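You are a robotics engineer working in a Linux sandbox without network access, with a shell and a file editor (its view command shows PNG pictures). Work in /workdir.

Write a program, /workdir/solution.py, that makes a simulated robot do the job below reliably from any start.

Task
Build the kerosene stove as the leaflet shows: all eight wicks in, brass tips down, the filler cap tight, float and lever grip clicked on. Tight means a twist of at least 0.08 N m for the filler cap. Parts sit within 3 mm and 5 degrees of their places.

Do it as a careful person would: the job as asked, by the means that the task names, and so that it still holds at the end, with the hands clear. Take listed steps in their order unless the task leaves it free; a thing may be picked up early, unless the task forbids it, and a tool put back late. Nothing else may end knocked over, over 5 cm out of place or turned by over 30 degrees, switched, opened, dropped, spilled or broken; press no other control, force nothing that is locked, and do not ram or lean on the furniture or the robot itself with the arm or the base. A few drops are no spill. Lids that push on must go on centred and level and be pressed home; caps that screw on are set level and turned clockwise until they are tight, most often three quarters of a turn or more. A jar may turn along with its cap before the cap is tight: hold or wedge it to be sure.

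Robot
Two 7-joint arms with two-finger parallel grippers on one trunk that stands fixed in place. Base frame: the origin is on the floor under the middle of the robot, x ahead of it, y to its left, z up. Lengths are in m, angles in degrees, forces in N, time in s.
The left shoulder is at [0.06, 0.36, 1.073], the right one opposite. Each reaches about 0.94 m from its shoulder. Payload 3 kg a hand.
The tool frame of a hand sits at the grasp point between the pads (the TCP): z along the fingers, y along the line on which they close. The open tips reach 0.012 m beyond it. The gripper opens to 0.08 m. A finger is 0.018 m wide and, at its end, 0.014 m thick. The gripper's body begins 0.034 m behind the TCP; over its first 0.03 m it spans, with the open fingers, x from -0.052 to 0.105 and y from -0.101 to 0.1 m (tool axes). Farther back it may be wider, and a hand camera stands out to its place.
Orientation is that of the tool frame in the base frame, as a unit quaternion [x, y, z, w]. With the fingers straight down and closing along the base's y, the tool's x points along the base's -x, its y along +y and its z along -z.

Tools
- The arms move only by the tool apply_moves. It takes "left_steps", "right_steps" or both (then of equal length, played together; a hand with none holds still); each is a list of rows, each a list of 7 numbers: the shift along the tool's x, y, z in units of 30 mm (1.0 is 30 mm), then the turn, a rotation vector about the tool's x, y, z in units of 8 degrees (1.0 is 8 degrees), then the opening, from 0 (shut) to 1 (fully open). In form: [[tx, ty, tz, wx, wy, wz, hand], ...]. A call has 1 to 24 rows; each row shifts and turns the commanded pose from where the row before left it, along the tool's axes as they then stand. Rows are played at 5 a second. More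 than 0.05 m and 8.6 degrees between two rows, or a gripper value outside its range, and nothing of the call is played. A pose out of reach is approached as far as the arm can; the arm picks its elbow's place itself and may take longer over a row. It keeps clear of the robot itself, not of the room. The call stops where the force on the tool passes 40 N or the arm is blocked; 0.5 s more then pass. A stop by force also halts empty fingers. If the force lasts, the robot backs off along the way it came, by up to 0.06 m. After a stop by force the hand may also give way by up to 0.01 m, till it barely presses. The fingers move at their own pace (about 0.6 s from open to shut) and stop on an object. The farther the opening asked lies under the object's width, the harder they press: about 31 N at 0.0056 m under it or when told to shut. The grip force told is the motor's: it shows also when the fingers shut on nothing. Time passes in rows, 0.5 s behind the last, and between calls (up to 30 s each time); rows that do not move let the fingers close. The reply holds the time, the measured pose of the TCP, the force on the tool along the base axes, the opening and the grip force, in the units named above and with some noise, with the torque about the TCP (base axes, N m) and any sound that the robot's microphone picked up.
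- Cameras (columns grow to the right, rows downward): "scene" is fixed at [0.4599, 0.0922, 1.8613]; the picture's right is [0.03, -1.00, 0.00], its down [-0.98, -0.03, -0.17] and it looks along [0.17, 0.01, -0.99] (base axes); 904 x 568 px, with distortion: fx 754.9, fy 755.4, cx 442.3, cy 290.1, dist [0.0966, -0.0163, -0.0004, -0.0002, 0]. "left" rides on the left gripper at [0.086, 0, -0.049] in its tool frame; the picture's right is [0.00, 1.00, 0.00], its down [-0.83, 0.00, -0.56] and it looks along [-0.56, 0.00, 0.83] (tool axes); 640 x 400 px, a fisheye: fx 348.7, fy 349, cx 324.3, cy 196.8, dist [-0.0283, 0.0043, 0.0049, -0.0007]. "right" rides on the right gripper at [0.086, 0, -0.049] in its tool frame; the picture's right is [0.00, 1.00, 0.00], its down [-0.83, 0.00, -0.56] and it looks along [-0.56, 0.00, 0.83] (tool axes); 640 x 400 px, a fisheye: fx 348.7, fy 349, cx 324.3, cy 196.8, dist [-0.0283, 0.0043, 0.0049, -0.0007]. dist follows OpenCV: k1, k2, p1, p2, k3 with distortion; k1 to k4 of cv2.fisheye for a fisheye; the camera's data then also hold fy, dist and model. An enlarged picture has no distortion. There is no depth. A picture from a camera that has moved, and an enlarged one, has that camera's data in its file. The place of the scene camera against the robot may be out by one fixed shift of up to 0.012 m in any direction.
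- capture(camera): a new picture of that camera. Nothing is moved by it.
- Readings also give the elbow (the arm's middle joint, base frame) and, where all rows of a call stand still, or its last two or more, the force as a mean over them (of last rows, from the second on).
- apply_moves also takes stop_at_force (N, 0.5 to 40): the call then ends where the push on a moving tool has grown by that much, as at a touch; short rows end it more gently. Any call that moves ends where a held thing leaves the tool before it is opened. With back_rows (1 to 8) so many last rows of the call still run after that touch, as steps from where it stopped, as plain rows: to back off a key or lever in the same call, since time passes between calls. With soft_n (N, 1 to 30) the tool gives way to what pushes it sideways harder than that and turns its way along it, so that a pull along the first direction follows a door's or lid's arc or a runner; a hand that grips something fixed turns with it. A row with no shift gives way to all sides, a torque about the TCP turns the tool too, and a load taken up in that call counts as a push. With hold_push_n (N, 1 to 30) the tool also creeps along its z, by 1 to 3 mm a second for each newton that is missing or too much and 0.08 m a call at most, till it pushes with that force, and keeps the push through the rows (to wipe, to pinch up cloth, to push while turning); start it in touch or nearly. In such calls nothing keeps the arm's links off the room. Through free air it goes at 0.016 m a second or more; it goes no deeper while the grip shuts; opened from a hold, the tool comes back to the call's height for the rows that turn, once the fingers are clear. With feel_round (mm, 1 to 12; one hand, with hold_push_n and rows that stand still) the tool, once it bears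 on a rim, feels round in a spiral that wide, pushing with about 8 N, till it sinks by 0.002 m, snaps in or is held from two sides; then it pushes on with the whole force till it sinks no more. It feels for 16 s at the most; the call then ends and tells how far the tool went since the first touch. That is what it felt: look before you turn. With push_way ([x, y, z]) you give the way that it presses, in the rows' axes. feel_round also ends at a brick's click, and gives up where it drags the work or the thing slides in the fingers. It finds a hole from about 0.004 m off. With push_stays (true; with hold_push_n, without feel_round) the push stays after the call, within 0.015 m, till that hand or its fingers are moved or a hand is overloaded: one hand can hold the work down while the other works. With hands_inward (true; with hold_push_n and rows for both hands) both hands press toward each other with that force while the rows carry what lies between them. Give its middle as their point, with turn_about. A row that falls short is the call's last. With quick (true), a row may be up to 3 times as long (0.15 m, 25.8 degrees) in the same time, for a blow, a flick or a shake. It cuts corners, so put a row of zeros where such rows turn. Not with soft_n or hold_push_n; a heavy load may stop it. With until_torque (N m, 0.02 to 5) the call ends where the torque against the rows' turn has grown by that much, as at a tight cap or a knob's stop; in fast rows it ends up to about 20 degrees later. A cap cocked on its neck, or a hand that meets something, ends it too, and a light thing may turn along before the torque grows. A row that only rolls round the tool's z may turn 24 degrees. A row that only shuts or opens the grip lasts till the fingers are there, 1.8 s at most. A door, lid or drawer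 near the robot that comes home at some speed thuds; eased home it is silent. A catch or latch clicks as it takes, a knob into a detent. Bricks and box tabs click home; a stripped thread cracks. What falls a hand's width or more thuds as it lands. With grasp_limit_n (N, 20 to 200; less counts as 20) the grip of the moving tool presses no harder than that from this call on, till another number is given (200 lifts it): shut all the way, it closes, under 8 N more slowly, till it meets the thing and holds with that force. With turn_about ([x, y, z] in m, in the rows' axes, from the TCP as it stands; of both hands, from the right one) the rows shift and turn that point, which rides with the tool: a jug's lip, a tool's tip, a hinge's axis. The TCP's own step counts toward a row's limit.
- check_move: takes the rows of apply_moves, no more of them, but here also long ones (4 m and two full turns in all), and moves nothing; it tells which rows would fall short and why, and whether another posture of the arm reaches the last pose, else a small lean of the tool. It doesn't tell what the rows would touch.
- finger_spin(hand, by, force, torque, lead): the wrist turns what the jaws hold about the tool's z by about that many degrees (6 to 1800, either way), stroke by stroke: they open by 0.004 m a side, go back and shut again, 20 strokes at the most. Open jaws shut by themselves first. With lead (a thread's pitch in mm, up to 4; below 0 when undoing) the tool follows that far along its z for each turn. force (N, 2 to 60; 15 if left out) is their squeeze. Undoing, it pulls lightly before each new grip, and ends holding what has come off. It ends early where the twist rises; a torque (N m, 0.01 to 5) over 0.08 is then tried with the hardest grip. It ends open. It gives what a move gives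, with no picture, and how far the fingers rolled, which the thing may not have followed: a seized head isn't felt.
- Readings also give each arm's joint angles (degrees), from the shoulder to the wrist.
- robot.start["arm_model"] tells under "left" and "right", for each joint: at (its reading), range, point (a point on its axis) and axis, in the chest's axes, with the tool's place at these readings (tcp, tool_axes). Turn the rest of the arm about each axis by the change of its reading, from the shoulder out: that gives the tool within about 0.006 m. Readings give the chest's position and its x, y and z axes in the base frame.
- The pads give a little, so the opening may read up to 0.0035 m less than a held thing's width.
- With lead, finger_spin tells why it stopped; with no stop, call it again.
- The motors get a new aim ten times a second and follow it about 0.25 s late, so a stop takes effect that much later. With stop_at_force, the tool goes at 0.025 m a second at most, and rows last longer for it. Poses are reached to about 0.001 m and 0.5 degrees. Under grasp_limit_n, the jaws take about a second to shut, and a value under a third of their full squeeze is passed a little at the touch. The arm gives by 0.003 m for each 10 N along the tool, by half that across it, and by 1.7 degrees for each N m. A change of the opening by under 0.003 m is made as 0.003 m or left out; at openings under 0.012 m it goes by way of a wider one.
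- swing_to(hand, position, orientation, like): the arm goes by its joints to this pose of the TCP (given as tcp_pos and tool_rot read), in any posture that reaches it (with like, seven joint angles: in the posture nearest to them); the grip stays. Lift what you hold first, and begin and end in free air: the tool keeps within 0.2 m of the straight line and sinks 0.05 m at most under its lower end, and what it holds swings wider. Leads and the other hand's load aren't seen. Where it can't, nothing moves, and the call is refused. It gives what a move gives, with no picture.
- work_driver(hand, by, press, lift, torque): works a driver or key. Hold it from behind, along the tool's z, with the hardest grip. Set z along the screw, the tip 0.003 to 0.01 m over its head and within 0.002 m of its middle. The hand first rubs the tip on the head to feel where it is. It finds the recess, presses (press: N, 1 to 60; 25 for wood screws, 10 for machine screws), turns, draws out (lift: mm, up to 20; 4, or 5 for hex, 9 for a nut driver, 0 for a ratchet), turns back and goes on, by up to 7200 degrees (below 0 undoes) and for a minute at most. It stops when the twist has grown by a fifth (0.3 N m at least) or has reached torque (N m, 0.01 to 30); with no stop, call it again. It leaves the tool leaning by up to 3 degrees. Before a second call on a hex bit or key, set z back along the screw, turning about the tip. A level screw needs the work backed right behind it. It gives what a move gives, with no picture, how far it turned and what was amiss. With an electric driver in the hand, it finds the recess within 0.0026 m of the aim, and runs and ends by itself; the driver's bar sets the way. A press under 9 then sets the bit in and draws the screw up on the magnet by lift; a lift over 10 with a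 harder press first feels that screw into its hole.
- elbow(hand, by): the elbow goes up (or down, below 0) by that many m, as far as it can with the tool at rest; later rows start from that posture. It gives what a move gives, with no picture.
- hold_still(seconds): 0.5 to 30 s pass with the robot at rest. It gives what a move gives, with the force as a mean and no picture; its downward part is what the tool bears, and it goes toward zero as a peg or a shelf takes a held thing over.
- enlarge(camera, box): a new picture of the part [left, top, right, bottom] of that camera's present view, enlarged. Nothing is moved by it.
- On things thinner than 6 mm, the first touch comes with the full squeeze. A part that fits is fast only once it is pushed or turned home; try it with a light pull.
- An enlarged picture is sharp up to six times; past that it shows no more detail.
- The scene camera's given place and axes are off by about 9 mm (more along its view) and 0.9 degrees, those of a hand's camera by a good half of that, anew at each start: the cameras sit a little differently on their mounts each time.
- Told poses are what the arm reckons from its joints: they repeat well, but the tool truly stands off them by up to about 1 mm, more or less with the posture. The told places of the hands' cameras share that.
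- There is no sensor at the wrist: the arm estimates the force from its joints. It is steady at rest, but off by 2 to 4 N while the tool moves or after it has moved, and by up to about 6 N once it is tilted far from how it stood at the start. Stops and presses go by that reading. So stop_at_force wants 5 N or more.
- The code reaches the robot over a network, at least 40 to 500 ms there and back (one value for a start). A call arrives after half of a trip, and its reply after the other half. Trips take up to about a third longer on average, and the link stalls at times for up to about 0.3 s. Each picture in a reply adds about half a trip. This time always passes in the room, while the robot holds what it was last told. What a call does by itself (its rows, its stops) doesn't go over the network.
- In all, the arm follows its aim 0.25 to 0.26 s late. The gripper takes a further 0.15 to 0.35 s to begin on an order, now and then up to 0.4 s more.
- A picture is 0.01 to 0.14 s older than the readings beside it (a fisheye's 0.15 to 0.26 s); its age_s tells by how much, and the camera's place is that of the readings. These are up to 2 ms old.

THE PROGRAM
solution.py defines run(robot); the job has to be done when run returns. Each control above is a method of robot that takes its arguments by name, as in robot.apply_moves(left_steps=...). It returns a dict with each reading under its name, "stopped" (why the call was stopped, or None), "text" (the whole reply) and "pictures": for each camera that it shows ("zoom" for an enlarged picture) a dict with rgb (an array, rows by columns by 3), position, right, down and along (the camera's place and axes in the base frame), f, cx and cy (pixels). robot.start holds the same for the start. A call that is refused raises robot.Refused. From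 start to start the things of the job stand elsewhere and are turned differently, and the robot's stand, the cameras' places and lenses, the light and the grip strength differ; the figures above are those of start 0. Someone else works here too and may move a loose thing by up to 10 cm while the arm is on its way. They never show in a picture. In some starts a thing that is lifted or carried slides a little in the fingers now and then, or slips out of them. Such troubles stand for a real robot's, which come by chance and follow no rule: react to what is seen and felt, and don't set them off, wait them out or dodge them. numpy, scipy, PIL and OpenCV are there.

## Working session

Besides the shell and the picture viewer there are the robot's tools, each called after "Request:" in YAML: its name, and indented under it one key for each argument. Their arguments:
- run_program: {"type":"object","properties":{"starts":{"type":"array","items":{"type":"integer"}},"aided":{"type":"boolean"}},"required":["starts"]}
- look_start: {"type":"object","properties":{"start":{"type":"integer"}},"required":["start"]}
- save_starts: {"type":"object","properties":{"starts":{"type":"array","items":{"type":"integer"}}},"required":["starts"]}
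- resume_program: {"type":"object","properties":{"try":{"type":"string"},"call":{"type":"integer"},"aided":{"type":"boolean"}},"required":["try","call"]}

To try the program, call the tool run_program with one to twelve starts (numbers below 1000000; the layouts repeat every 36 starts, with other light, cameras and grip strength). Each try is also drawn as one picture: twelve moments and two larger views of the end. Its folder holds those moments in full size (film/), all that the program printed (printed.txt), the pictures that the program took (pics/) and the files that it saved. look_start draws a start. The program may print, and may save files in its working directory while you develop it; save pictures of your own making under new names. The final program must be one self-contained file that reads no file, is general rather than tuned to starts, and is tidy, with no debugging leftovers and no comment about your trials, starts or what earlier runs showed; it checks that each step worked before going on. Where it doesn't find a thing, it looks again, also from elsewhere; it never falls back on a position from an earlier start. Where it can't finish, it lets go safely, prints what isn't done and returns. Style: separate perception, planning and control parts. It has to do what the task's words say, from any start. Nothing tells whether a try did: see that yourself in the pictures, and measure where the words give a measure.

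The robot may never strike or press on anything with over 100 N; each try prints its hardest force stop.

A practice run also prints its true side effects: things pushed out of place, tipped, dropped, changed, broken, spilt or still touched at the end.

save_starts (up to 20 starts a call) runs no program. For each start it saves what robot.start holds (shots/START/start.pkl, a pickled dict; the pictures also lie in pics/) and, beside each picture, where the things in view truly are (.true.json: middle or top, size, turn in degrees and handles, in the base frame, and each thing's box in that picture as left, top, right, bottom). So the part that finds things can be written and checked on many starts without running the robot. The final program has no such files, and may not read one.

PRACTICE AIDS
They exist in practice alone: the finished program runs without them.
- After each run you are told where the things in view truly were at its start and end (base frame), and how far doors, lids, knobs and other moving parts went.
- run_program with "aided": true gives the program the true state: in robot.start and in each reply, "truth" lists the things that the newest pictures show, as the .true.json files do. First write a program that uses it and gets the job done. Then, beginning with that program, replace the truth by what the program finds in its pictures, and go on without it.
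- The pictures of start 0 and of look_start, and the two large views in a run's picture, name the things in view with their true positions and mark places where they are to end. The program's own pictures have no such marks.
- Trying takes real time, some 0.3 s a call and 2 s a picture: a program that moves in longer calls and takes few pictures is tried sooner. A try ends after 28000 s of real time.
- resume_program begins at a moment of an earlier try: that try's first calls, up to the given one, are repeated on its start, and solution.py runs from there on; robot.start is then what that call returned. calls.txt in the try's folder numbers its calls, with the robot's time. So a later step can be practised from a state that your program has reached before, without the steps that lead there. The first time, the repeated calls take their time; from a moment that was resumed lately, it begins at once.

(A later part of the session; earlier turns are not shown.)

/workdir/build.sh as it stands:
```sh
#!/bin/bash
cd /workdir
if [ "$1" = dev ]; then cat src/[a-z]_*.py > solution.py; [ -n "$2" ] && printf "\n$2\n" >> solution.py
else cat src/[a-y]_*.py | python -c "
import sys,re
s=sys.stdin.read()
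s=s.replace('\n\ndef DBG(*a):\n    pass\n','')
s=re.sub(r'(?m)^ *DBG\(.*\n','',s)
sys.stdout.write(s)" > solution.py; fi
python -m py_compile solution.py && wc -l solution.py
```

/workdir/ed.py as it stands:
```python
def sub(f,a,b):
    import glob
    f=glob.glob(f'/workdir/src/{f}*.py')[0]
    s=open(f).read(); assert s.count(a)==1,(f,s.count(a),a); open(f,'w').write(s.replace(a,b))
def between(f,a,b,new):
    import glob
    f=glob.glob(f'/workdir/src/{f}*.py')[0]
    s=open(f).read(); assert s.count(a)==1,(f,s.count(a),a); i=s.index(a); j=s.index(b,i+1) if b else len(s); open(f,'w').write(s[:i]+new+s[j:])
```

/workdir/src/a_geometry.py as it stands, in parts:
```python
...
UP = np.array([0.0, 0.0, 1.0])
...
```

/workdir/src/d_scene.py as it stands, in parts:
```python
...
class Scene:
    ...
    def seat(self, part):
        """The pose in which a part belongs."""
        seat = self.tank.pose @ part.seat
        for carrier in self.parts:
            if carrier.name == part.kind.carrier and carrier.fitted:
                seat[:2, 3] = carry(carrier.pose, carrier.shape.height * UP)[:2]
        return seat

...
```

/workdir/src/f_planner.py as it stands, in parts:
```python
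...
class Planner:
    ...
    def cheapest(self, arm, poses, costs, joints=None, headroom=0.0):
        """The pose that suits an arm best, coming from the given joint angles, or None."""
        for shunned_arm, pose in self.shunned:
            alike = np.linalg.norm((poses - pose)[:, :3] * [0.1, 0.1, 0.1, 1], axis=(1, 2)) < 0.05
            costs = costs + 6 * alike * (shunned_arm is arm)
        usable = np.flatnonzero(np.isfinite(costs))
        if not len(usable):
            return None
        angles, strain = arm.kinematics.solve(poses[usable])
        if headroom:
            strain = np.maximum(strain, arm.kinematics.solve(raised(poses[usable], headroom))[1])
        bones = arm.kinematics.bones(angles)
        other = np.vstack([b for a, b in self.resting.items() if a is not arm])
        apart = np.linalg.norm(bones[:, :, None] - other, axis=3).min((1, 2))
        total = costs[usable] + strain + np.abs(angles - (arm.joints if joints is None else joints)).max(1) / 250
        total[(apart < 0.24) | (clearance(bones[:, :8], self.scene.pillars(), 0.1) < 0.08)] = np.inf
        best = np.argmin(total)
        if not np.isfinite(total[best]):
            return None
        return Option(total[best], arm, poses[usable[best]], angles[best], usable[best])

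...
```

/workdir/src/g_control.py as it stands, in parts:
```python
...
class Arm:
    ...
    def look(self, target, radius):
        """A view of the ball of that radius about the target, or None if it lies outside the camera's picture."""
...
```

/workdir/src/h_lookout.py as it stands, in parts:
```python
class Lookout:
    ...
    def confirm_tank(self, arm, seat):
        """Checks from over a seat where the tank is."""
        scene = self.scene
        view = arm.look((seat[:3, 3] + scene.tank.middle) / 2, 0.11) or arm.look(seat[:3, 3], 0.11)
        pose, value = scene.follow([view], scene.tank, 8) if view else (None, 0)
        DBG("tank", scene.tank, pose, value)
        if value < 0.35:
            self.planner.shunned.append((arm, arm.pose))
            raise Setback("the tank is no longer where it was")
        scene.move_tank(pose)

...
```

```bash
cd /workdir; grep -v '^ ' runs/023_start115/log.txt | cut -c1-190 | head -150
```

```text
FOUND wick [0.08] [0] None 
FOUND wick [0.0] [0] None 
FOUND wick [0.01] [0] None 
FOUND wick [0.06] [0] None 
FOUND wick [0.08] [0] None 
FOUND wick [0.0] [0] None 
FOUND wick [0.01] [0] None 
FOUND wick [0.06] [0] None 
FOUND wick [0.08] [0] None 
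FOUND wick [0.0] [0] None 
FOUND wick [0.01] [0] None 
FOUND wick [0.06] [0] None 
FOUND wick [0.08] [0] None 
FOUND wick [0.0] [0] None 
FOUND wick [0.01] [0] None 
FOUND wick [0.06] [0] None 
FOUND wick [0.08] [0] None 
FOUND wick [0.0] [0] None 
FOUND wick [0.01] [0] None 
FOUND wick [0.06] [0] None 
VIEWS wick [445, 452, 458]
VIEWS wick [464, 470, 476]
VIEWS wick [482, 488, 494]
TANK tank 0.76 () moved [-0.2, 0.6, -0.0] by 0.0 yaw -0.0 
SEAT wick 0.61 (2,) moved [-0.1, 0.0, 0.0] by 0.6 yaw -0.0 [true1: err [0.4, 0.4, -0.7] tilt 0 vs 0.6]
DONE wick [-0.07, 0.01, 0.04] 0.61 False
MOVE wick wick right 0.3 -140/0>-129/-0 final=True
CONFIRM wick 0.79 () moved [-2.1, 2.9, 0.0] by 0.0 yaw 0.0 [true1: err [-0.6, 0.4, -1.2] tilt 0 vs 0.0]
## Planning anew: the wick has shifted
MOVE wick wick right 0.2 -140/0>-129/-0 final=True
CONFIRM wick 0.78 () moved [0.3, 0.2, 0.0] by 0.0 yaw 0.0 [true1: err [-0.4, 0.6, -1.2] tilt 0 vs 0.0]
TANK tank 0.79 () moved [-0.2, -0.2, 0.0] by 0.0 yaw 0.0 
HELD wick 0.74 (2,) moved [-0.3, -0.4, 0.1] by 0.4 yaw -0.0 [true1: err [-0.1, 0.3, -0.5] tilt 0 vs 0.5]
TANK tank 0.76 () moved [-0.1, 0.2, 0.0] by 0.0 yaw 0.0 
SEAT wick 0.59 (2,) moved [-1.0, 0.7, -30.8] by 0.1 yaw -9.9 [true1: err [-0.8, 0.3, -1.1] tilt 0 vs 0.1]
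DONE wick [-0.28, 0.44, -0.28] 0.11 False
MOVE wick wick right 0.2 -150/-0>-149/0 final=True
CONFIRM wick 0.78 () moved [-1.4, 2.5, 0.0] by 0.0 yaw 0.0 [true1: err [0.2, -0.1, -1.2] tilt 0 vs 0.0]
## Planning anew: the wick has shifted
MOVE wick wick right 0.2 180/-0>-179/0 final=True
CONFIRM wick 0.75 () moved [0.0, 0.0, 0.0] by 0.0 yaw 0.0 [true1: err [0.3, -0.0, -1.2] tilt 0 vs 0.0]
TANK tank 0.77 () moved [0.2, -0.2, 0.0] by 0.0 yaw 0.0 
HELD wick 0.71 (2,) moved [-1.0, -0.1, 0.2] by 0.7 yaw 0.0 [true1: err [-0.9, 0.2, -0.2] tilt 1 vs 1.2]
TANK tank 0.73 () moved [-0.0, -0.1, 0.0] by 0.0 yaw -0.0 
SEAT wick 0.59 (2,) moved [-0.2, 0.1, -29.8] by 0.3 yaw -0.3 [true1: err [-1.1, -0.2, -0.7] tilt 0 vs 0.1]
DONE wick [-0.68, -0.19, 0.1] 0.08 False
MOVE wick wick right 0.8 -160/-10>-169/-10 final=True
CONFIRM wick 0.64 () moved [-0.9, 3.0, 0.0] by 0.0 yaw -0.0 [true1: err [-0.3, 0.2, -1.2] tilt 0 vs 0.0]
## Planning anew: the wick has shifted
MOVE wick wick right 0.9 -170/-10>-179/-10 final=True
CONFIRM wick 0.64 () moved [0.1, 0.0, 0.0] by 0.0 yaw 0.0 [true1: err [-0.2, 0.2, -1.2] tilt 0 vs 0.0]
TANK tank 0.74 () moved [0.0, 0.1, -0.0] by 0.0 yaw -0.0 
HELD wick 0.74 (2,) moved [-0.5, -0.0, 0.1] by 0.2 yaw 0.0 [true1: err [-1.4, -0.1, -1.5] tilt 1 vs 0.1]
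TANK tank 0.73 () moved [-0.2, -0.3, 0.0] by 0.0 yaw 0.0 
SEAT wick 0.57 (2,) moved [-0.5, 0.3, -29.1] by 0.2 yaw 10.0 [true1: err [-1.1, -0.2, -0.6] tilt 0 vs 0.3]
DONE wick [-0.37, 0.33, 0.13] 0.28 False
MOVE wick wick left 1.7 -0/10>-39/10 final=True
CONFIRM wick 0.64 () moved [0.2, 2.5, 0.0] by 0.0 yaw -0.0 [true1: err [-0.0, 0.2, -1.2] tilt 0 vs 0.0]
## Planning anew: the wick has shifted
MOVE wick wick left 1.4 -0/10>-39/10 final=True
CONFIRM wick 0.65 () moved [0.1, 0.0, 0.0] by 0.0 yaw 0.0 [true1: err [0.1, 0.2, -1.2] tilt 0 vs 0.0]
TANK tank 0.81 () moved [0.4, 0.3, 0.0] by 0.0 yaw 0.6 
HELD wick 0.61 (2,) moved [0.1, 0.1, -0.0] by 0.1 yaw 0.0 [true1: err [-0.6, -0.9, -0.8] tilt 0 vs 0.5]
TANK tank 0.81 () moved [0.1, 0.4, 0.0] by 0.0 yaw 0.1 
SEAT wick 0.48 (2,) moved [0.3, 0.0, -30.3] by 0.7 yaw 39.8 [true1: err [-0.6, 0.2, -0.6] tilt 0 vs 0.5]
DONE wick [0.29, 0.47, 0.15] 0.47 False
MOVE wick pot stand left 0.3 -30/-0>30/-0 final=False
CONFIRM pot stand 0.8 () moved [-0.9, -0.9, -0.0] by 0.0 yaw 0.3 [true1: err [-0.3, 0.9, -1.1] tilt 0 vs 0.0]
HELD pot stand 0.71 (2,) moved [0.4, -0.1, 0.1] by 0.4 yaw -0.4 [true1: err [-0.7, 0.8, -1.0] tilt 0 vs 0.5]
FOUND pot stand [0.79] [5] [518.14, 332.93, 810.92] [true1: err [1.1, -0.1, -3.1] tilt 5 vs 4.9]
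MOVE wick wick left 6.9 -132/42>141/-48 final=True
CONFIRM wick 0.77 () moved [0.6, -0.1, -0.0] by 0.1 yaw 0.1 [true1: err [0.3, 0.3, -1.3] tilt 90 vs 90.1]
TANK tank 0.67 () moved [-1.8, -0.9, -0.0] by 0.0 yaw -0.4 
HELD wick 0.72 (2,) moved [-0.1, 0.3, 0.2] by 0.4 yaw 0.1 [true1: err [-1.7, -0.3, -0.5] tilt 1 vs 0.2]
TANK tank 0.62 () moved [-0.0, -0.2, -0.0] by 0.0 yaw -0.0 
SEAT wick 0.51 (2,) moved [-0.2, -0.4, -29.6] by 0.5 yaw 39.8 [true1: err [-1.9, -1.1, -0.5] tilt 0 vs 0.6]
DONE wick [0.07, 0.13, 0.24] 0.56 False
MOVE wick SHOVE left -1.1 [35.0, 60.62, 0.0] 150/0 w0.08
CONFIRM wick 0.81 () moved [-0.3, -0.7, 0.0] by 0.1 yaw -0.1 [true1: err [-0.2, -0.3, -0.5] tilt 48 vs 48.0]
VIEWS wick [746, 752, 757]
MOVE wick SHOVE left 0.5 [49.5, 49.5, 0.0] 135/-20 w0.08
CONFIRM wick 0.79 () moved [0.5, -1.8, 0.0] by 0.3 yaw 0.3 [true1: err [0.2, -0.8, -1.3] tilt 90 vs 88.9]
VIEWS wick [776, 782, 786]
MOVE wick SHOVE left 1.1 [0.0, 70.0, 0.0] 90/-10 w0.006
CONFIRM wick 0.75 () moved [-1.4, -0.9, 0.0] by 0.0 yaw -0.0 [true1: err [-1.3, 0.4, -1.4] tilt 90 vs 90.2]
VIEWS wick [806, 813, 819]
MOVE wick wick left 6.6 146/-0>-0/-0 final=False
CONFIRM wick 0.8 () moved [-0.8, -1.4, 0.0] by 0.0 yaw -0.0 [true1: err [-1.0, -0.3, -0.5] tilt 90 vs 89.5]
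HELD wick 0.7 (2,) moved [-0.1, 0.6, -0.0] by 1.3 yaw -165.4 [true1: err [-0.1, 0.3, 0.4] tilt 90 vs 90.9]
VIEWS wick [853, 858, 863]
MOVE wick wick left 4.7 -1/42>-169/-48 final=True
CONFIRM wick 0.76 () moved [-1.1, -0.3, -0.0] by 0.5 yaw 0.5 [true1: err [-0.6, -0.1, 0.3] tilt 90 vs 89.9]
TANK tank 0 ()  
## Taking stock: the tank is no longer where it was
TANK AGAIN [0.62, 0.08, 0.06]
FOUND wick [0.09] [0] None 
FOUND wick [0.07] [0] None 
FOUND wick [0.04] [0] None 
FOUND wick [-0.0] [0] None 
FOUND wick [0.09] [0] None 
FOUND wick [0.08] [0] None 
FOUND wick [0.04] [0] None 
FOUND wick [0.01] [0] None 
VIEWS wick [923, 927, 931]
MOVE wick wick left 4.6 -0/42>-170/-48 final=True
CONFIRM wick 0.77 () moved [-0.4, -0.1, -0.0] by 0.6 yaw 0.6 [true1: err [-0.8, 0.3, 0.2] tilt 90 vs 89.6]
TANK tank 0 ()  
## Taking stock: the tank is no longer where it was
FOUND wick [0.08] [0] None 
FOUND wick [0.07] [0] None 
FOUND wick [0.06] [0] None 
FOUND wick [-0.01] [0] None 
FOUND wick [0.09] [0] None 
FOUND wick [0.07] [0] None 
FOUND wick [0.04] [0] None 
FOUND wick [0.02] [0] None 
VIEWS wick [992, 996, 1000]
MOVE wick wick left 5.6 -0/46>-170/-44 final=True
CONFIRM wick 0.75 () moved [-0.2, -0.2, 0.0] by 0.5 yaw 0.5 [true1: err [-0.6, 0.1, 0.2] tilt 90 vs 89.9]
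TANK tank 0 ()  
## Taking stock: the tank is no longer where it was
FOUND wick [0.06] [0] None 
FOUND wick [0.05] [0] None 
FOUND wick [0.04] [0] None 
FOUND wick [0.02] [0] None 
FOUND wick [0.1] [0] None 
FOUND wick [0.06] [0] None 
FOUND wick [0.06] [0] None 
FOUND wick [0.01] [0] None 
VIEWS wick [1060, 1065, 1070]
MOVE wick wick left 5.0 0/42>-170/-48 final=True
CONFIRM wick 0.73 () moved [-0.5, -0.2, -0.0] by 0.3 yaw 0.3 [true1: err [-0.1, -0.1, 0.5] tilt 90 vs 89.6]
TANK tank 0 ()  
## Taking stock: the tank is no longer where it was
FOUND wick [0.06] [0] None 
FOUND wick [0.06] [0] None 
FOUND wick [0.03] [0] None 
FOUND wick [0.03] [0] None 
FOUND wick [0.1] [0] None 
FOUND wick [0.08] [0] None 
FOUND wick [0.07] [0] None 
FOUND wick [0.03] [0] None 
VIEWS wick [1130, 1135, 1140]
MOVE wick wick left 5.0 1/42>-170/-48 final=True
CONFIRM wick 0.75 () moved [-0.5, 0.1, 0.0] by 0.2 yaw 0.2 [true1: err [-0.1, -0.0, 0.3] tilt 90 vs 89.6]
TANK tank 0 ()  
## Taking stock: the tank is no longer where it was
FOUND wick [0.1] [0] None 
FOUND wick [0.08] [0] None 
FOUND wick [0.06] [0] None 
```

```bash
cd /workdir && cat > tmp/e.py <<'E'
from ed import *
sub('h','''        view = arm.look((seat[:3, 3] + scene.tank.middle) / 2, 0.11) or arm.look(seat[:3, 3], 0.11)
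''','''        aims = (seat[:3, 3] + scene.tank.middle) / 2, seat[:3, 3], scene.tank.middle + 0.06 * UP
        view = next(filter(None, (arm.look(aim, 0.11) for aim in aims)), None)
''')
sub('f','''            alike = np.linalg.norm((poses - pose)[:, :3] * [0.1, 0.1, 0.1, 1], axis=(1, 2)) < 0.05
''','''            alike = np.linalg.norm((poses - pose)[:, :3] * [0.1, 0.1, 0.1, 1] * [[1], [1], [0.3]], axis=(1, 2)) < 0.05
''')
E
python < tmp/e.py; ./build.sh dev
```

```text
2307 solution.py
```

Request:
run_program:
  starts: [147,152,154,156,157,158,159,161,163,164,165,166]
  aided: true

```text
start 147: the simulator could not run this start; take another

start 152: the simulator could not run this start; take another

start 154: the simulator could not run this start; take another

start 156: the simulator could not run this start; take another

start 157: the simulator could not run this start; take another

start 158: the simulator could not run this start; take another

start 159: the simulator could not run this start; take another

start 161: the simulator could not run this start; take another

start 163: the simulator could not run this start; take another

start 164: the program ran to its end; ended at 1680 s after 1014 calls; force stops 0; side effects: none; picture: runs/024_start164/film.png
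truly, at the start (base frame, m): stove wick middle [0.621, 0.282, 0.797], turned -90.0 degrees; stove wick middle [0.659, 0.282, 0.797], turned -90.0 degrees; stove wick middle [0.621, 0.244, 0.797], turned -90.0 degrees; stove wick middle [0.659, 0.244, 0.797], turned -90.0 degrees; stove wick middle [0.621, 0.206, 0.797], turned -90.0 degrees; stove wick middle [0.659, 0.206, 0.797], turned -90.0 degrees; stove wick middle [0.621, 0.168, 0.797], turned -90.0 degrees; stove wick middle [0.659, 0.168, 0.797], turned -90.0 degrees; inner sleeve middle [0.614, -0.12, 0.796], turned 135.0 degrees; outer sleeve middle [0.82, -0.17, 0.794], turned -90.0 degrees; heat jacket middle [0.789, -0.363, 0.792], turned -90.0 degrees; flame plate middle [0.644, -0.348, 0.761], turned 150.0 degrees; pot stand middle [0.792, 0.381, 0.821], turned 180.0 degrees; filler cap middle [0.598, -0.006, 0.758], turned 20.0 degrees; oil float middle [0.663, 0.021, 0.762], turned -73.0 degrees; lever grip middle [0.792, 0.163, 0.762], turned -116.0 degrees
truly, at the end (base frame, m): stove wick middle [0.751, 0.037, 0.805], turned -71.0 degrees; stove wick middle [0.829, 0.005, 0.805], turned -110.0 degrees; stove wick middle [0.773, 0.059, 0.805], turned -140.0 degrees; stove wick middle [0.805, -0.019, 0.805], turned -121.0 degrees; stove wick middle [0.806, 0.06, 0.805], turned -150.0 degrees; stove wick middle [0.773, -0.017, 0.805], turned 40.0 degrees; stove wick middle [0.829, 0.036, 0.805], turned 169.0 degrees; stove wick middle [0.75, 0.005, 0.805], turned -141.0 degrees; inner sleeve middle [0.79, 0.021, 0.868], turned -46.0 degrees; outer sleeve middle [0.788, 0.021, 0.859], turned -71.0 degrees; heat jacket middle [0.788, 0.021, 0.85], turned -90.0 degrees; flame plate middle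 [0.789, 0.021, 0.917], turned -71.0 degrees; pot stand middle [0.789, 0.021, 0.873], turned 149.0 degrees; filler cap middle [0.705, 0.022, 0.811], turned 59.0 degrees; oil float middle [0.831, -0.052, 0.819], turned -144.0 degrees; lever grip middle [0.848, 0.119, 0.82], turned -107.0 degrees
Taking stock: the float is no longer where it was
The stove is built.
cpu 303

start 165: the simulator could not run this start; take another

start 166: the program ran to its end; ended at 1464 s after 972 calls; force stops 0; side effects: none; picture: runs/024_start166/film.png
truly, at the start (base frame, m): stove wick middle [0.471, 0.332, 0.797], turned -90.0 degrees; stove wick middle [0.509, 0.332, 0.797], turned -90.0 degrees; stove wick middle [0.471, 0.294, 0.797], turned -90.0 degrees; stove wick middle [0.509, 0.294, 0.797], turned -90.0 degrees; stove wick middle [0.471, 0.256, 0.797], turned -90.0 degrees; stove wick middle [0.509, 0.256, 0.797], turned -90.0 degrees; stove wick middle [0.471, 0.218, 0.797], turned -90.0 degrees; stove wick middle [0.509, 0.218, 0.797], turned -90.0 degrees; inner sleeve middle [0.51, -0.1, 0.796], turned -90.0 degrees; outer sleeve middle [0.67, -0.12, 0.794], turned -90.0 degrees; heat jacket middle [0.646, -0.277, 0.792], turned 180.0 degrees; flame plate middle [0.446, -0.27, 0.761], turned -40.0 degrees; pot stand middle [0.667, 0.423, 0.821], turned -81.0 degrees; filler cap middle [0.408, 0.247, 0.755], turned 77.0 degrees; oil float middle [0.507, 0.008, 0.762], turned -84.0 degrees; lever grip middle [0.443, -0.169, 0.762], turned 120.0 degrees
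truly, at the end (base frame, m): stove wick middle [0.601, 0.087, 0.805], turned -130.0 degrees; stove wick middle [0.678, 0.054, 0.805], turned -160.0 degrees; stove wick middle [0.623, 0.109, 0.805], turned -130.0 degrees; stove wick middle [0.656, 0.031, 0.805], turned -160.0 degrees; stove wick middle [0.656, 0.109, 0.805], turned -94.0 degrees; stove wick middle [0.623, 0.031, 0.805], turned -139.0 degrees; stove wick middle [0.678, 0.087, 0.805], turned -121.0 degrees; stove wick middle [0.601, 0.054, 0.805], turned -130.0 degrees; inner sleeve middle [0.639, 0.07, 0.868], turned -78.0 degrees; outer sleeve middle [0.639, 0.07, 0.859], turned -90.0 degrees; heat jacket middle [0.639, 0.071, 0.85], turned -120.0 degrees; flame plate middle [0.64, 0.07, 0.917], turned 20.0 degrees; pot stand middle [0.639, 0.07, 0.873], turned -90.0 degrees; filler cap middle [0.555, 0.07, 0.811], turned -126.0 degrees; oil float middle [0.681, -0.003, 0.819], turned -61.0 degrees
Taking stock: the inner sleeve has slipped out of the fingers
The stove is built.
cpu 238
```

```bash
cd /workdir; for d in runs/024_*; do echo "$d: $(ls $d | tr '\n' ' ') $(wc -l < $d/log.txt 2>/dev/null)"; done; for d in runs/020_start74 runs/020_start75 runs/021_start118 runs/021_start120 runs/021_start122; do echo "$d: $(ls $d | tr '\n' ' ')"; done; free -m; ps aux --sort=-rss | head -5 | cut -c1-200
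```

```text
runs/024_start147: log.txt pics printed.txt solution.py  63
runs/024_start152: log.txt pics printed.txt solution.py  64
runs/024_start154: log.txt pics printed.txt solution.py  64
runs/024_start156: log.txt pics printed.txt solution.py  61
runs/024_start157: log.txt pics printed.txt solution.py  61
runs/024_start158: log.txt pics printed.txt solution.py  61
runs/024_start159: log.txt pics printed.txt solution.py  63
runs/024_start161: log.txt pics printed.txt solution.py  57
runs/024_start163: log.txt pics printed.txt solution.py  64
runs/024_start164: calls.txt film film.png log.txt pics printed.txt rec.pkl solution.py state.pkl  1068
runs/024_start165: log.txt pics printed.txt solution.py  62
runs/024_start166: calls.txt film film.png log.txt pics printed.txt rec.pkl solution.py state.pkl  1024
runs/020_start74: log.txt pics printed.txt solution.py 
runs/020_start75: log.txt pics printed.txt solution.py 
runs/021_start118: log.txt pics printed.txt solution.py 
runs/021_start120: log.txt pics printed.txt solution.py 
runs/021_start122: log.txt pics printed.txt solution.py 
               total        used        free      shared  buff/cache   available
Mem:            3984         279        3783          13          91        3705
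Swap:              0           0           0
USER       PID %CPU %MEM    VSZ   RSS TTY      STAT START   TIME COMMAND
root         1  0.5  0.3  66392 14332 ?        S<Ll Dec30   4:50 /process_api --firecracker-init --addr 0.0.0.0:2024 --max-ws-buffer-size 32768 --block-local-connections --log-vsock-port 5002 --contro
agent     6476  0.0  0.1   7112  4236 ?        R    03:44   0:00 ps aux --sort=-rss
agent     6478  0.0  0.0   7696  3396 ?        S    03:44   0:00 cut -c1-200
```

```bash
cd /workdir && grep -v '^ ' runs/024_start166/log.txt | grep -n -B3 -A14 '##' | cut -c1-190 | head -60; grep -v '^ ' runs/024_start164/log.txt | grep -n -B3 -A10 '## T' | cut -c1-190 | head -40
```

```text
118-DONE wick [0.45, 0.28, -0.01] 0.4 False
119-MOVE inner sleeve inner sleeve right 0.4 -40/-0>40/-0 final=True
120-CONFIRM inner sleeve 0.77 () moved [-0.0, 0.1, 0.0] by 0.0 yaw 0.0 [true1: err [-0.1, 0.2, -0.3] tilt 0 vs 0.0]
121:## Taking stock: the inner sleeve has slipped out of the fingers
122-FOUND inner sleeve [0.88, 0.17, 0.28] [0, 0, 0] [525.45, -332.98, 795.65] [true1: err [0.5, 0.0, -0.3] tilt 0 vs 0.0]
123-MOVE inner sleeve inner sleeve right 0.4 0/0>40/-0 final=True
124-CONFIRM inner sleeve 0.73 () moved [-0.7, 0.1, 0.0] by 0.0 yaw 0.0 [true1: err [-0.2, 0.1, -0.3] tilt 0 vs 0.0]
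125-TANK tank 0.74 () moved [0.3, 0.1, 0.0] by 0.0 yaw 0.1 
126-HELD inner sleeve 0.81 (2,) moved [0.9, 0.7, 0.4] by 0.2 yaw -0.0 [true1: err [0.0, 0.0, 0.4] tilt 0 vs 0.3]
127-TANK tank 0.76 () moved [-0.2, -0.3, 0.0] by 0.0 yaw 0.2 
128-SEAT inner sleeve 0.82 (2,) moved [-0.0, 0.0, -1.2] by 0.2 yaw -39.9 [true1: err [0.6, 0.5, 0.3] tilt 0 vs 0.1]
129-DONE inner sleeve [0.04, 0.3, 0.22] 0.11 False
130-MOVE outer sleeve outer sleeve right 1.6 10/0>10/-0 final=True
131-CONFIRM outer sleeve 0.76 () moved [-0.4, 0.3, 0.0] by 0.0 yaw -0.0 [true1: err [0.0, 0.4, 0.2] tilt 0 vs 0.0]
132-TANK tank 0.78 () moved [0.0, 0.2, 0.0] by 0.0 yaw -0.2 
133-HELD outer sleeve 0.87 (2,) moved [-0.0, -0.2, 0.4] by 0.3 yaw -0.1 [true1: err [0.6, 0.3, 0.0] tilt 1 vs 0.4]
134-TANK tank 0.81 () moved [-0.1, -0.1, 0.0] by 0.0 yaw 0.2 
135-SEAT outer sleeve 0.84 (2,) moved [-0.4, 0.0, -4.1] by 0.1 yaw 0.1 [true1: err [0.5, 0.2, 0.7] tilt 0 vs 0.0]
--
155-TANK tank 0.71 () moved [0.2, 0.1, 0.0] by 0.0 yaw 0.0 
156-SEAT pot stand 0.83 (2,) moved [-0.7, 0.2, -2.5] by 0.1 yaw -0.2 [true1: err [0.2, 0.1, -0.1] tilt 0 vs 0.1]
157-DONE pot stand [-0.35, -0.32, -0.02] 0.07 False
158:## The stove is built.
23-DONE lever grip [-0.35, 0.15, -0.4] 1.07 True
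24-MOVE float float right 6.1 -165/-12>-111/-12 final=False
25-CONFIRM float 0.0 () moved [0.0, 2.3, 0.0] by 0.1 yaw -0.1 [true1: err [7.5, -71.2, -0.2] tilt 96 vs 96.6]
26:## Taking stock: the float is no longer where it was
27-VIEWS float [196, 203, 209]
28-FOUND float [0.79, 0.41, 0.41, 0.4, 0.79, 0.39] [96, 31, 39, 30, 96, 31] [654.64, 95.07, 761.99] [true1: err [-0.4, 0.1, -0.0] tilt 96 vs 96.4]
29-MOVE float SHOVE right 1.2 [-70.0, 0.0, 0.0] -90/0 w0.006
30-CONFIRM float 0.77 () moved [-0.1, -0.0, 0.0] by 0.2 yaw 0.2 [true1: err [-0.5, 0.1, -0.0] tilt 96 vs 96.4]
31-VIEWS float [227, 234, 240]
32-FOUND float [0.79, 0.37, 0.33, 0.34, 0.29, 0.79] [97, 12, 5, 14, 21, 97] [643.77, 93.43, 761.74] [true1: err [-0.2, 0.4, -0.3] tilt 96 vs 96.6]
33-MOVE float SHOVE right 1.5 [-48.3, -12.94, 0.0] -75/0 w0.08
34-CONFIRM float 0.76 () moved [0.3, 0.1, 0.0] by 0.4 yaw 0.4 [true1: err [0.1, 0.5, -0.3] tilt 96 vs 96.6]
35-VIEWS float [258, 264, 268]
36-FOUND float [0.78, 0.3, 0.24, 0.78, 0.38, 0.23] [97, 29, 24, 96, 118, 62] [594.06, 75.61, 762.2] [true1: err [0.1, 0.6, 0.2] tilt 96 vs 96.5]
--
160-TANK tank 0.73 () moved [0.1, -0.1, -0.0] by 0.0 yaw -0.1 
161-SEAT pot stand 0.83 (2,) moved [-0.1, 1.0, -2.8] by 0.3 yaw 0.1 [true1: err [-0.1, 1.0, -0.8] tilt 0 vs 0.1]
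162-DONE pot stand [-0.04, 0.99, -0.34] 0.07 False
163:## The stove is built.
```

```bash
cd /workdir && for d in runs/024_start147 runs/024_start152 runs/024_start156 runs/024_start161 runs/024_start165 runs/020_start74 runs/021_start118 runs/021_start122 runs/020_start83; do echo "== $d $(wc -l < $d/log.txt) $(stat -c %y $d/solution.py | cut -c12-19) $(stat -c %y $d/log.txt | cut -c12-19)"; tail -n 3 $d/log.txt | cut -c1-170; cat $d/printed.txt | tail -n 3; done; echo; sed -n 50,85p runs/024_start166/log.txt | cut -c1-170; stat -c '%n %y' runs/024_*/log.txt | cut -c1-50; dmesg 2>/dev/null | tail -n 20
```

```text
== runs/024_start147 63 02:35:13 02:51:02
FOUND heat jacket [0.83, 0.3] [0, 0] [760.69, -380.27, 791.57] [true1: err [0.7, -0.3, -0.4] tilt 0 vs 0.0]
FOUND outer sleeve [0.83, 0.24, 0.13] [0, 0, 0] [787.61, -229.02, 794.07] [true1: err [0.6, -0.0, 0.1] tilt 0 vs 0.0]
FOUND flame plate [0.84, 0.39, 0.29] [0, 0, 0] [633.65, -388.67, 760.57] [true1: err [0.7, -0.7, -0.4] tilt 0 vs 0.0]
== runs/024_start152 64 02:34:55 02:50:47
FOUND heat jacket [0.75, 0.31, 0.26] [0, 0, 0] [776.42, -431.61, 791.2] [true1: err [-0.6, -0.6, -0.8] tilt 0 vs 0.0]
FOUND outer sleeve [0.79] [0] [819.38, -221.2, 793.7] [true1: err [-0.6, -1.2, -0.3] tilt 0 vs 0.0]
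FOUND flame plate [0.77, 0.39, 0.27, 0.27] [0, 0, 0, 0] [586.82, -365.51, 760.2] [true1: err [-2.2, 0.5, -0.8] tilt 0 vs 0.0]
== runs/024_start156 61 02:34:53 02:37:10
  STOCK float False
FOUND mat [0.78] [0] [786.04, 20.2, 750.67] 
FOUND wick block [0.79, 0.38, 0.23, 0.18, 0.29, 0.18] [0, 0, 0, 0, 0, 0] [690.99, 225.64, 773.32] 
== runs/024_start161 57 02:35:16 02:36:50
  STOCK lever grip False
  STOCK filler cap False
  STOCK float False
== runs/024_start165 62 02:34:32 02:49:57
FOUND pot stand [0.86, 0.2, 0.2] [0, 0, 0] [775.9, 354.67, 820.75] [true1: err [-0.1, 0.7, -0.3] tilt 0 vs 0.0]
FOUND heat jacket [0.88, 0.37, 0.29] [0, 0, 0] [806.85, -379.8, 791.85] [true1: err [0.9, 1.2, -0.2] tilt 0 vs 0.0]
FOUND outer sleeve [0.87, 0.19, 0.2, 0.12] [0, 0, 0, 0] [848.72, -187.54, 794.35] [true1: err [0.7, 1.5, 0.3] tilt 0 vs 0.0]
== runs/020_start74 61 23:02:22 23:05:42
FOUND wick block [0.78, 0.36, 0.46, 0.31, 0.46, 0.21] [0, 0, 0, 0, 0, 0] [589.61, 125.47, 772.96] 
FOUND pot stand [0.86, 0.2, 0.18] [0, 0, 0] [753.84, 231.69, 820.21] [true1: err [-0.2, 0.7, -0.8] tilt 0 vs 0.0]
FOUND heat jacket [0.83, 0.32] [0, 0] [738.81, -407.52, 791.31] [true1: err [-0.2, 0.5, -0.7] tilt 0 vs 0.0]
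== runs/021_start118 62 23:55:19 23:58:06
FOUND pot stand [0.66] [4] [744.03, 313.76, 815.64] [true1: err [2.0, -0.2, -1.4] tilt 5 vs 4.1]
FOUND heat jacket [0.81, 0.3, 0.31] [0, 0, 0] [657.9, -400.08, 791.62] [true1: err [-0.1, -0.1, -0.4] tilt 0 vs 0.0]
FOUND outer sleeve [0.84, 0.13] [0, 0] [720.55, -220.1, 794.12] [true1: err [0.5, -0.1, 0.1] tilt 0 vs 0.0]
== runs/021_start122 61 23:55:19 23:58:13
FOUND wick block [0.74, 0.36, 0.32, 0.44, 0.21, 0.21] [0, 0, 0, 0, 0, 0] [590.78, 175.78, 772.82] 
FOUND pot stand [0.79, 0.11, 0.14] [0, 0, 0] [784.1, 326.93, 820.07] [true1: err [1.1, -0.1, -0.9] tilt 0 vs 0.0]
FOUND heat jacket [0.86, 0.41, 0.31] [0, 4, 0] [755.68, -361.79, 791.17] [true1: err [1.7, 0.2, -0.8] tilt 0 vs 0.0]
== runs/020_start83 59 23:02:24 23:04:17
FOUND mat [0.76] [0] [586.64, 19.98, 750.49] 
FOUND wick block [0.74, 0.36, 0.39, 0.16, 0.14, 0.22] [0, 0, 0, 0, 0, 0] [490.31, 224.34, 773.14] 
FOUND pot stand [0.76, 0.22] [0, 0] [653.5, 284.54, 820.39] [true1: err [0.5, -0.5, -0.6] tilt 0 vs 0.0]

  STOCK wick False
  STOCK wick False
  STOCK wick False
  STOCK lever grip False
  STOCK filler cap False
  STOCK float False
FOUND mat [0.8] [0] [584.81, 70.65, 750.65] 
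FOUND wick block [0.79, 0.35, 0.42, 0.44, 0.47, 0.2] [0, 0, 0, 0, 0, 0] [490.19, 275.84, 773.3] 
FOUND pot stand [0.84, 0.17, 0.29] [0, 0, 0] [667.55, 423.6, 820.55] [true1: err [0.6, 0.6, -0.4] tilt 0 vs 0.0]
FOUND heat jacket [0.8, 0.29, 0.27] [0, 0, 0] [646.22, -276.97, 791.65] [true1: err [0.2, 0.0, -0.3] tilt 0 vs 0.0]
FOUND outer sleeve [0.87, 0.2] [0, 0] [670.49, -119.85, 794.15] [true1: err [0.5, 0.1, 0.2] tilt 0 vs 0.0]
FOUND flame plate [0.76, 0.44, 0.3] [0, 0, 0] [446.1, -269.55, 760.65] [true1: err [0.1, 0.4, -0.3] tilt 0 vs 0.0]
FOUND inner sleeve [0.86, 0.22] [0, 0] [510.17, -99.59, 795.65] [true1: err [0.2, 0.4, -0.3] tilt 0 vs 0.0]
  60 apply r  n19 t70.2 [0.4727, -0.1621, 0.8836] yaw15 tilt-14 q[17, 10, 8, 135, 1, 49, -171] F[1.4, -1.8, -0.7] Tz0.17 w0.08   
  61 apply r  n3 t71.8 [0.4729, -0.1619, 0.8712] yaw15 tilt-14 q[17, 11, 8, 135, 1, 48, -171] F[0.3, -0.7, -0.2] Tz0.17 w0.08   
  63 enlar r {'box': [254, 106, 375, 228]}    
  64 apply r  n3 t79.5 [0.4728, -0.1621, 0.884] yaw15 tilt-14 q[17, 9, 8, 135, 1, 49, -171] F[0.9, 0.4, -1.5] Tz-0.09 w0.08   
  65 apply r  n19 t84.2 [0.4404, -0.4611, 1.0901] yaw-120 tilt-28 q[-13, -30, -12, 148, 25, 61, -96] F[-0.3, 0.5, 0.0] Tz-0.06 w0.08   
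  67 apply l  n18 t89.6 [0.4207, -0.1503, 0.8798] yaw135 tilt-14 q[31, 26, 23, 120, -30, 25, 32] F[1.0, 0.1, -0.4] Tz0.37 w0.08   
  68 apply l  n3 t92.1 [0.421, -0.15, 0.8681] yaw135 tilt-14 q[31, 28, 22, 120, -31, 23, 32] F[0.5, -0.5, -0.4] Tz0.33 w0.08   
  70 enlar l {'box': [264, 98, 396, 230]}    
  71 apply l  n3 t98.2 [0.4205, -0.1497, 0.88] yaw135 tilt-14 q[31, 26, 24, 120, -29, 24, 31] F[0.2, -0.5, -2.7] Tz-0.02 w0.08   
  72 apply l  n17 t102.5 [0.4392, 0.4594, 1.0883] yaw120 tilt-28 q[-22, -30, -4, 148, 30, 62, -100] F[0.1, -1.3, -1.4] Tz0.16 w0.08   
  74 apply r  n18 t107.3 [0.4453, -0.1749, 0.8764] yaw-60 tilt-2 q[10, 2, 15, 151, 4, 28, -98] F[0.4, -0.5, 1.1] Tz0.06 w0.08   
  76 enlar r {'box': [254, 102, 375, 223]}    
VIEWS lever grip [63, 70, 76]
FOUND lever grip [0.88, 0.66, 0.88, 0.88, 0.53, 0.65] [0, 178, 0, 0, 87, 16] [443.09, -168.76, 762.15] [true1: err [0.1, 0.2, 0.2] tilt 0 vs 0.0]
  77 apply r  n10 t124.9 [0.4399, -0.4594, 1.0909] yaw-120 tilt-28 q[-13, -31, -11, 148, 25, 60, -96] F[-1.4, 1.4, -0.1] Tz-0.13 w0.08   cpu12.1
  79 apply l  n17 t129.7 [0.4476, 0.2475, 0.9068] yaw0 tilt-14 q[5, -1, 10, 145, 5, 50, -169] F[-0.1, -0.6, 0.1] Tz0.3 w0.08   
  80 apply l  n5 t131.4 [0.4473, 0.2475, 0.8706] yaw0 tilt-14 q[5, 4, 10, 146, 5, 44, -168] F[0.1, -1.3, 1.5] Tz0.35 w0.08   
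  82 enlar l {'box': [263, 94, 395, 226]}    
  83 apply l  n4 t135.3 [0.4473, 0.2482, 0.9068] yaw0 tilt-14 q[5, -2, 10, 146, 5, 50, -169] F[0.1, -1.7, -1.6] Tz-0.03 w0.08   
  84 apply l  n17 t139.7 [0.4401, 0.4594, 1.0894] yaw120 tilt-28 q[-21, -30, -5, 148, 29, 62, -99] F[-0.1, -0.3, -1.9] Tz0.13 w0.08   
  86 apply r  n19 t144.8 [0.4069, 0.2182, 0.8741] yaw-105 tilt-14 q[37, 34, 22, 109, -16, 27, -7] F[-1.1, -0.5, 0.3] Tz0.07 w0.08   
  88 enlar r {'box': [251, 103, 372, 225]}    
  90 apply r  n12 t150.7 [0.399, 0.2488, 0.8593] yaw-180 tilt10 q[51, 43, 10, 86, 2, 56, 57] F[0.9, -1.2, -0.9] Tz-0.02 w0.08   
runs/024_start147/log.txt 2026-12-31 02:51:02.8159
runs/024_start152/log.txt 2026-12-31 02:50:47.0536
runs/024_start154/log.txt 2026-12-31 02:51:06.9359
runs/024_start156/log.txt 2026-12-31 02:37:10.4799
runs/024_start157/log.txt 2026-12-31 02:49:11.0319
runs/024_start158/log.txt 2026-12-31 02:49:54.2959
runs/024_start159/log.txt 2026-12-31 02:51:03.7399
runs/024_start161/log.txt 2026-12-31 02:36:50.6439
runs/024_start163/log.txt 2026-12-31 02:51:00.7839
runs/024_start164/log.txt 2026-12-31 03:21:15.7080
runs/024_start165/log.txt 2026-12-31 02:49:57.3079
runs/024_start166/log.txt 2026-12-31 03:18:17.2880
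```

```bash
cd /workdir && sed -i "s|^exec(compile(''.join(open(f).read() for f in sorted(glob.glob('/workdir/src/\[a-y\]_\*.py'))),'sol','exec'),g)|import re\nexec(compile(re.sub(r'(?m)^ *DBG\\\\(.*\\\\n','',''.join(open(f).read() for f in sorted(glob.glob('/workdir/src/[a-y]_*.py')))),'sol','exec'),g)|" tmp/mem.py && grep -n "exec(compile" tmp/mem.py && timeout 560 python tmp/mem.py 024_start166 1000
```

```text
15:exec(compile(re.sub(r'(?m)^ *DBG\(.*\n','',''.join(open(f).read() for f in sorted(glob.glob('/workdir/src/[a-y]_*.py')))),'sol','exec'),g)
numpy+cv2 43.55078125
loaded 91.359375
Taking stock: the inner sleeve has slipped out of the fingers
The stove is built.
700 advance>set_down>bring>check_load
448 take_stock>inspect>close_views>face
446 take_stock>inspect>any_poses>evidence
446 take_stock>inspect>choose>fit
446 take_stock>inspect>choose>score
446 take_stock>inspect>choose>has_colour
443 take_stock>inspect>any_poses>with_axis
443 take_stock>inspect>any_poses
420 take_stock>inspect>any_poses>carry
417 next_move>next_move>toward_seat>transfer
417 advance>take>travel>route
417 advance>take>confirm>look
417 advance>take>confirm>follow
417 advance>take>descend>lower
417 advance>take>above>hover
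417 advance>set_down>bring>above
417 advance>set_down>bring>travel
417 advance>set_down>bring>confirm_tank
417 advance>take>travel>paced
417 advance>take>rise>glide
417 advance>take>over>skin
417 next_move>next_move>toward_seat>seat_is_free
calls 972 time 189 now 392.91796875
```

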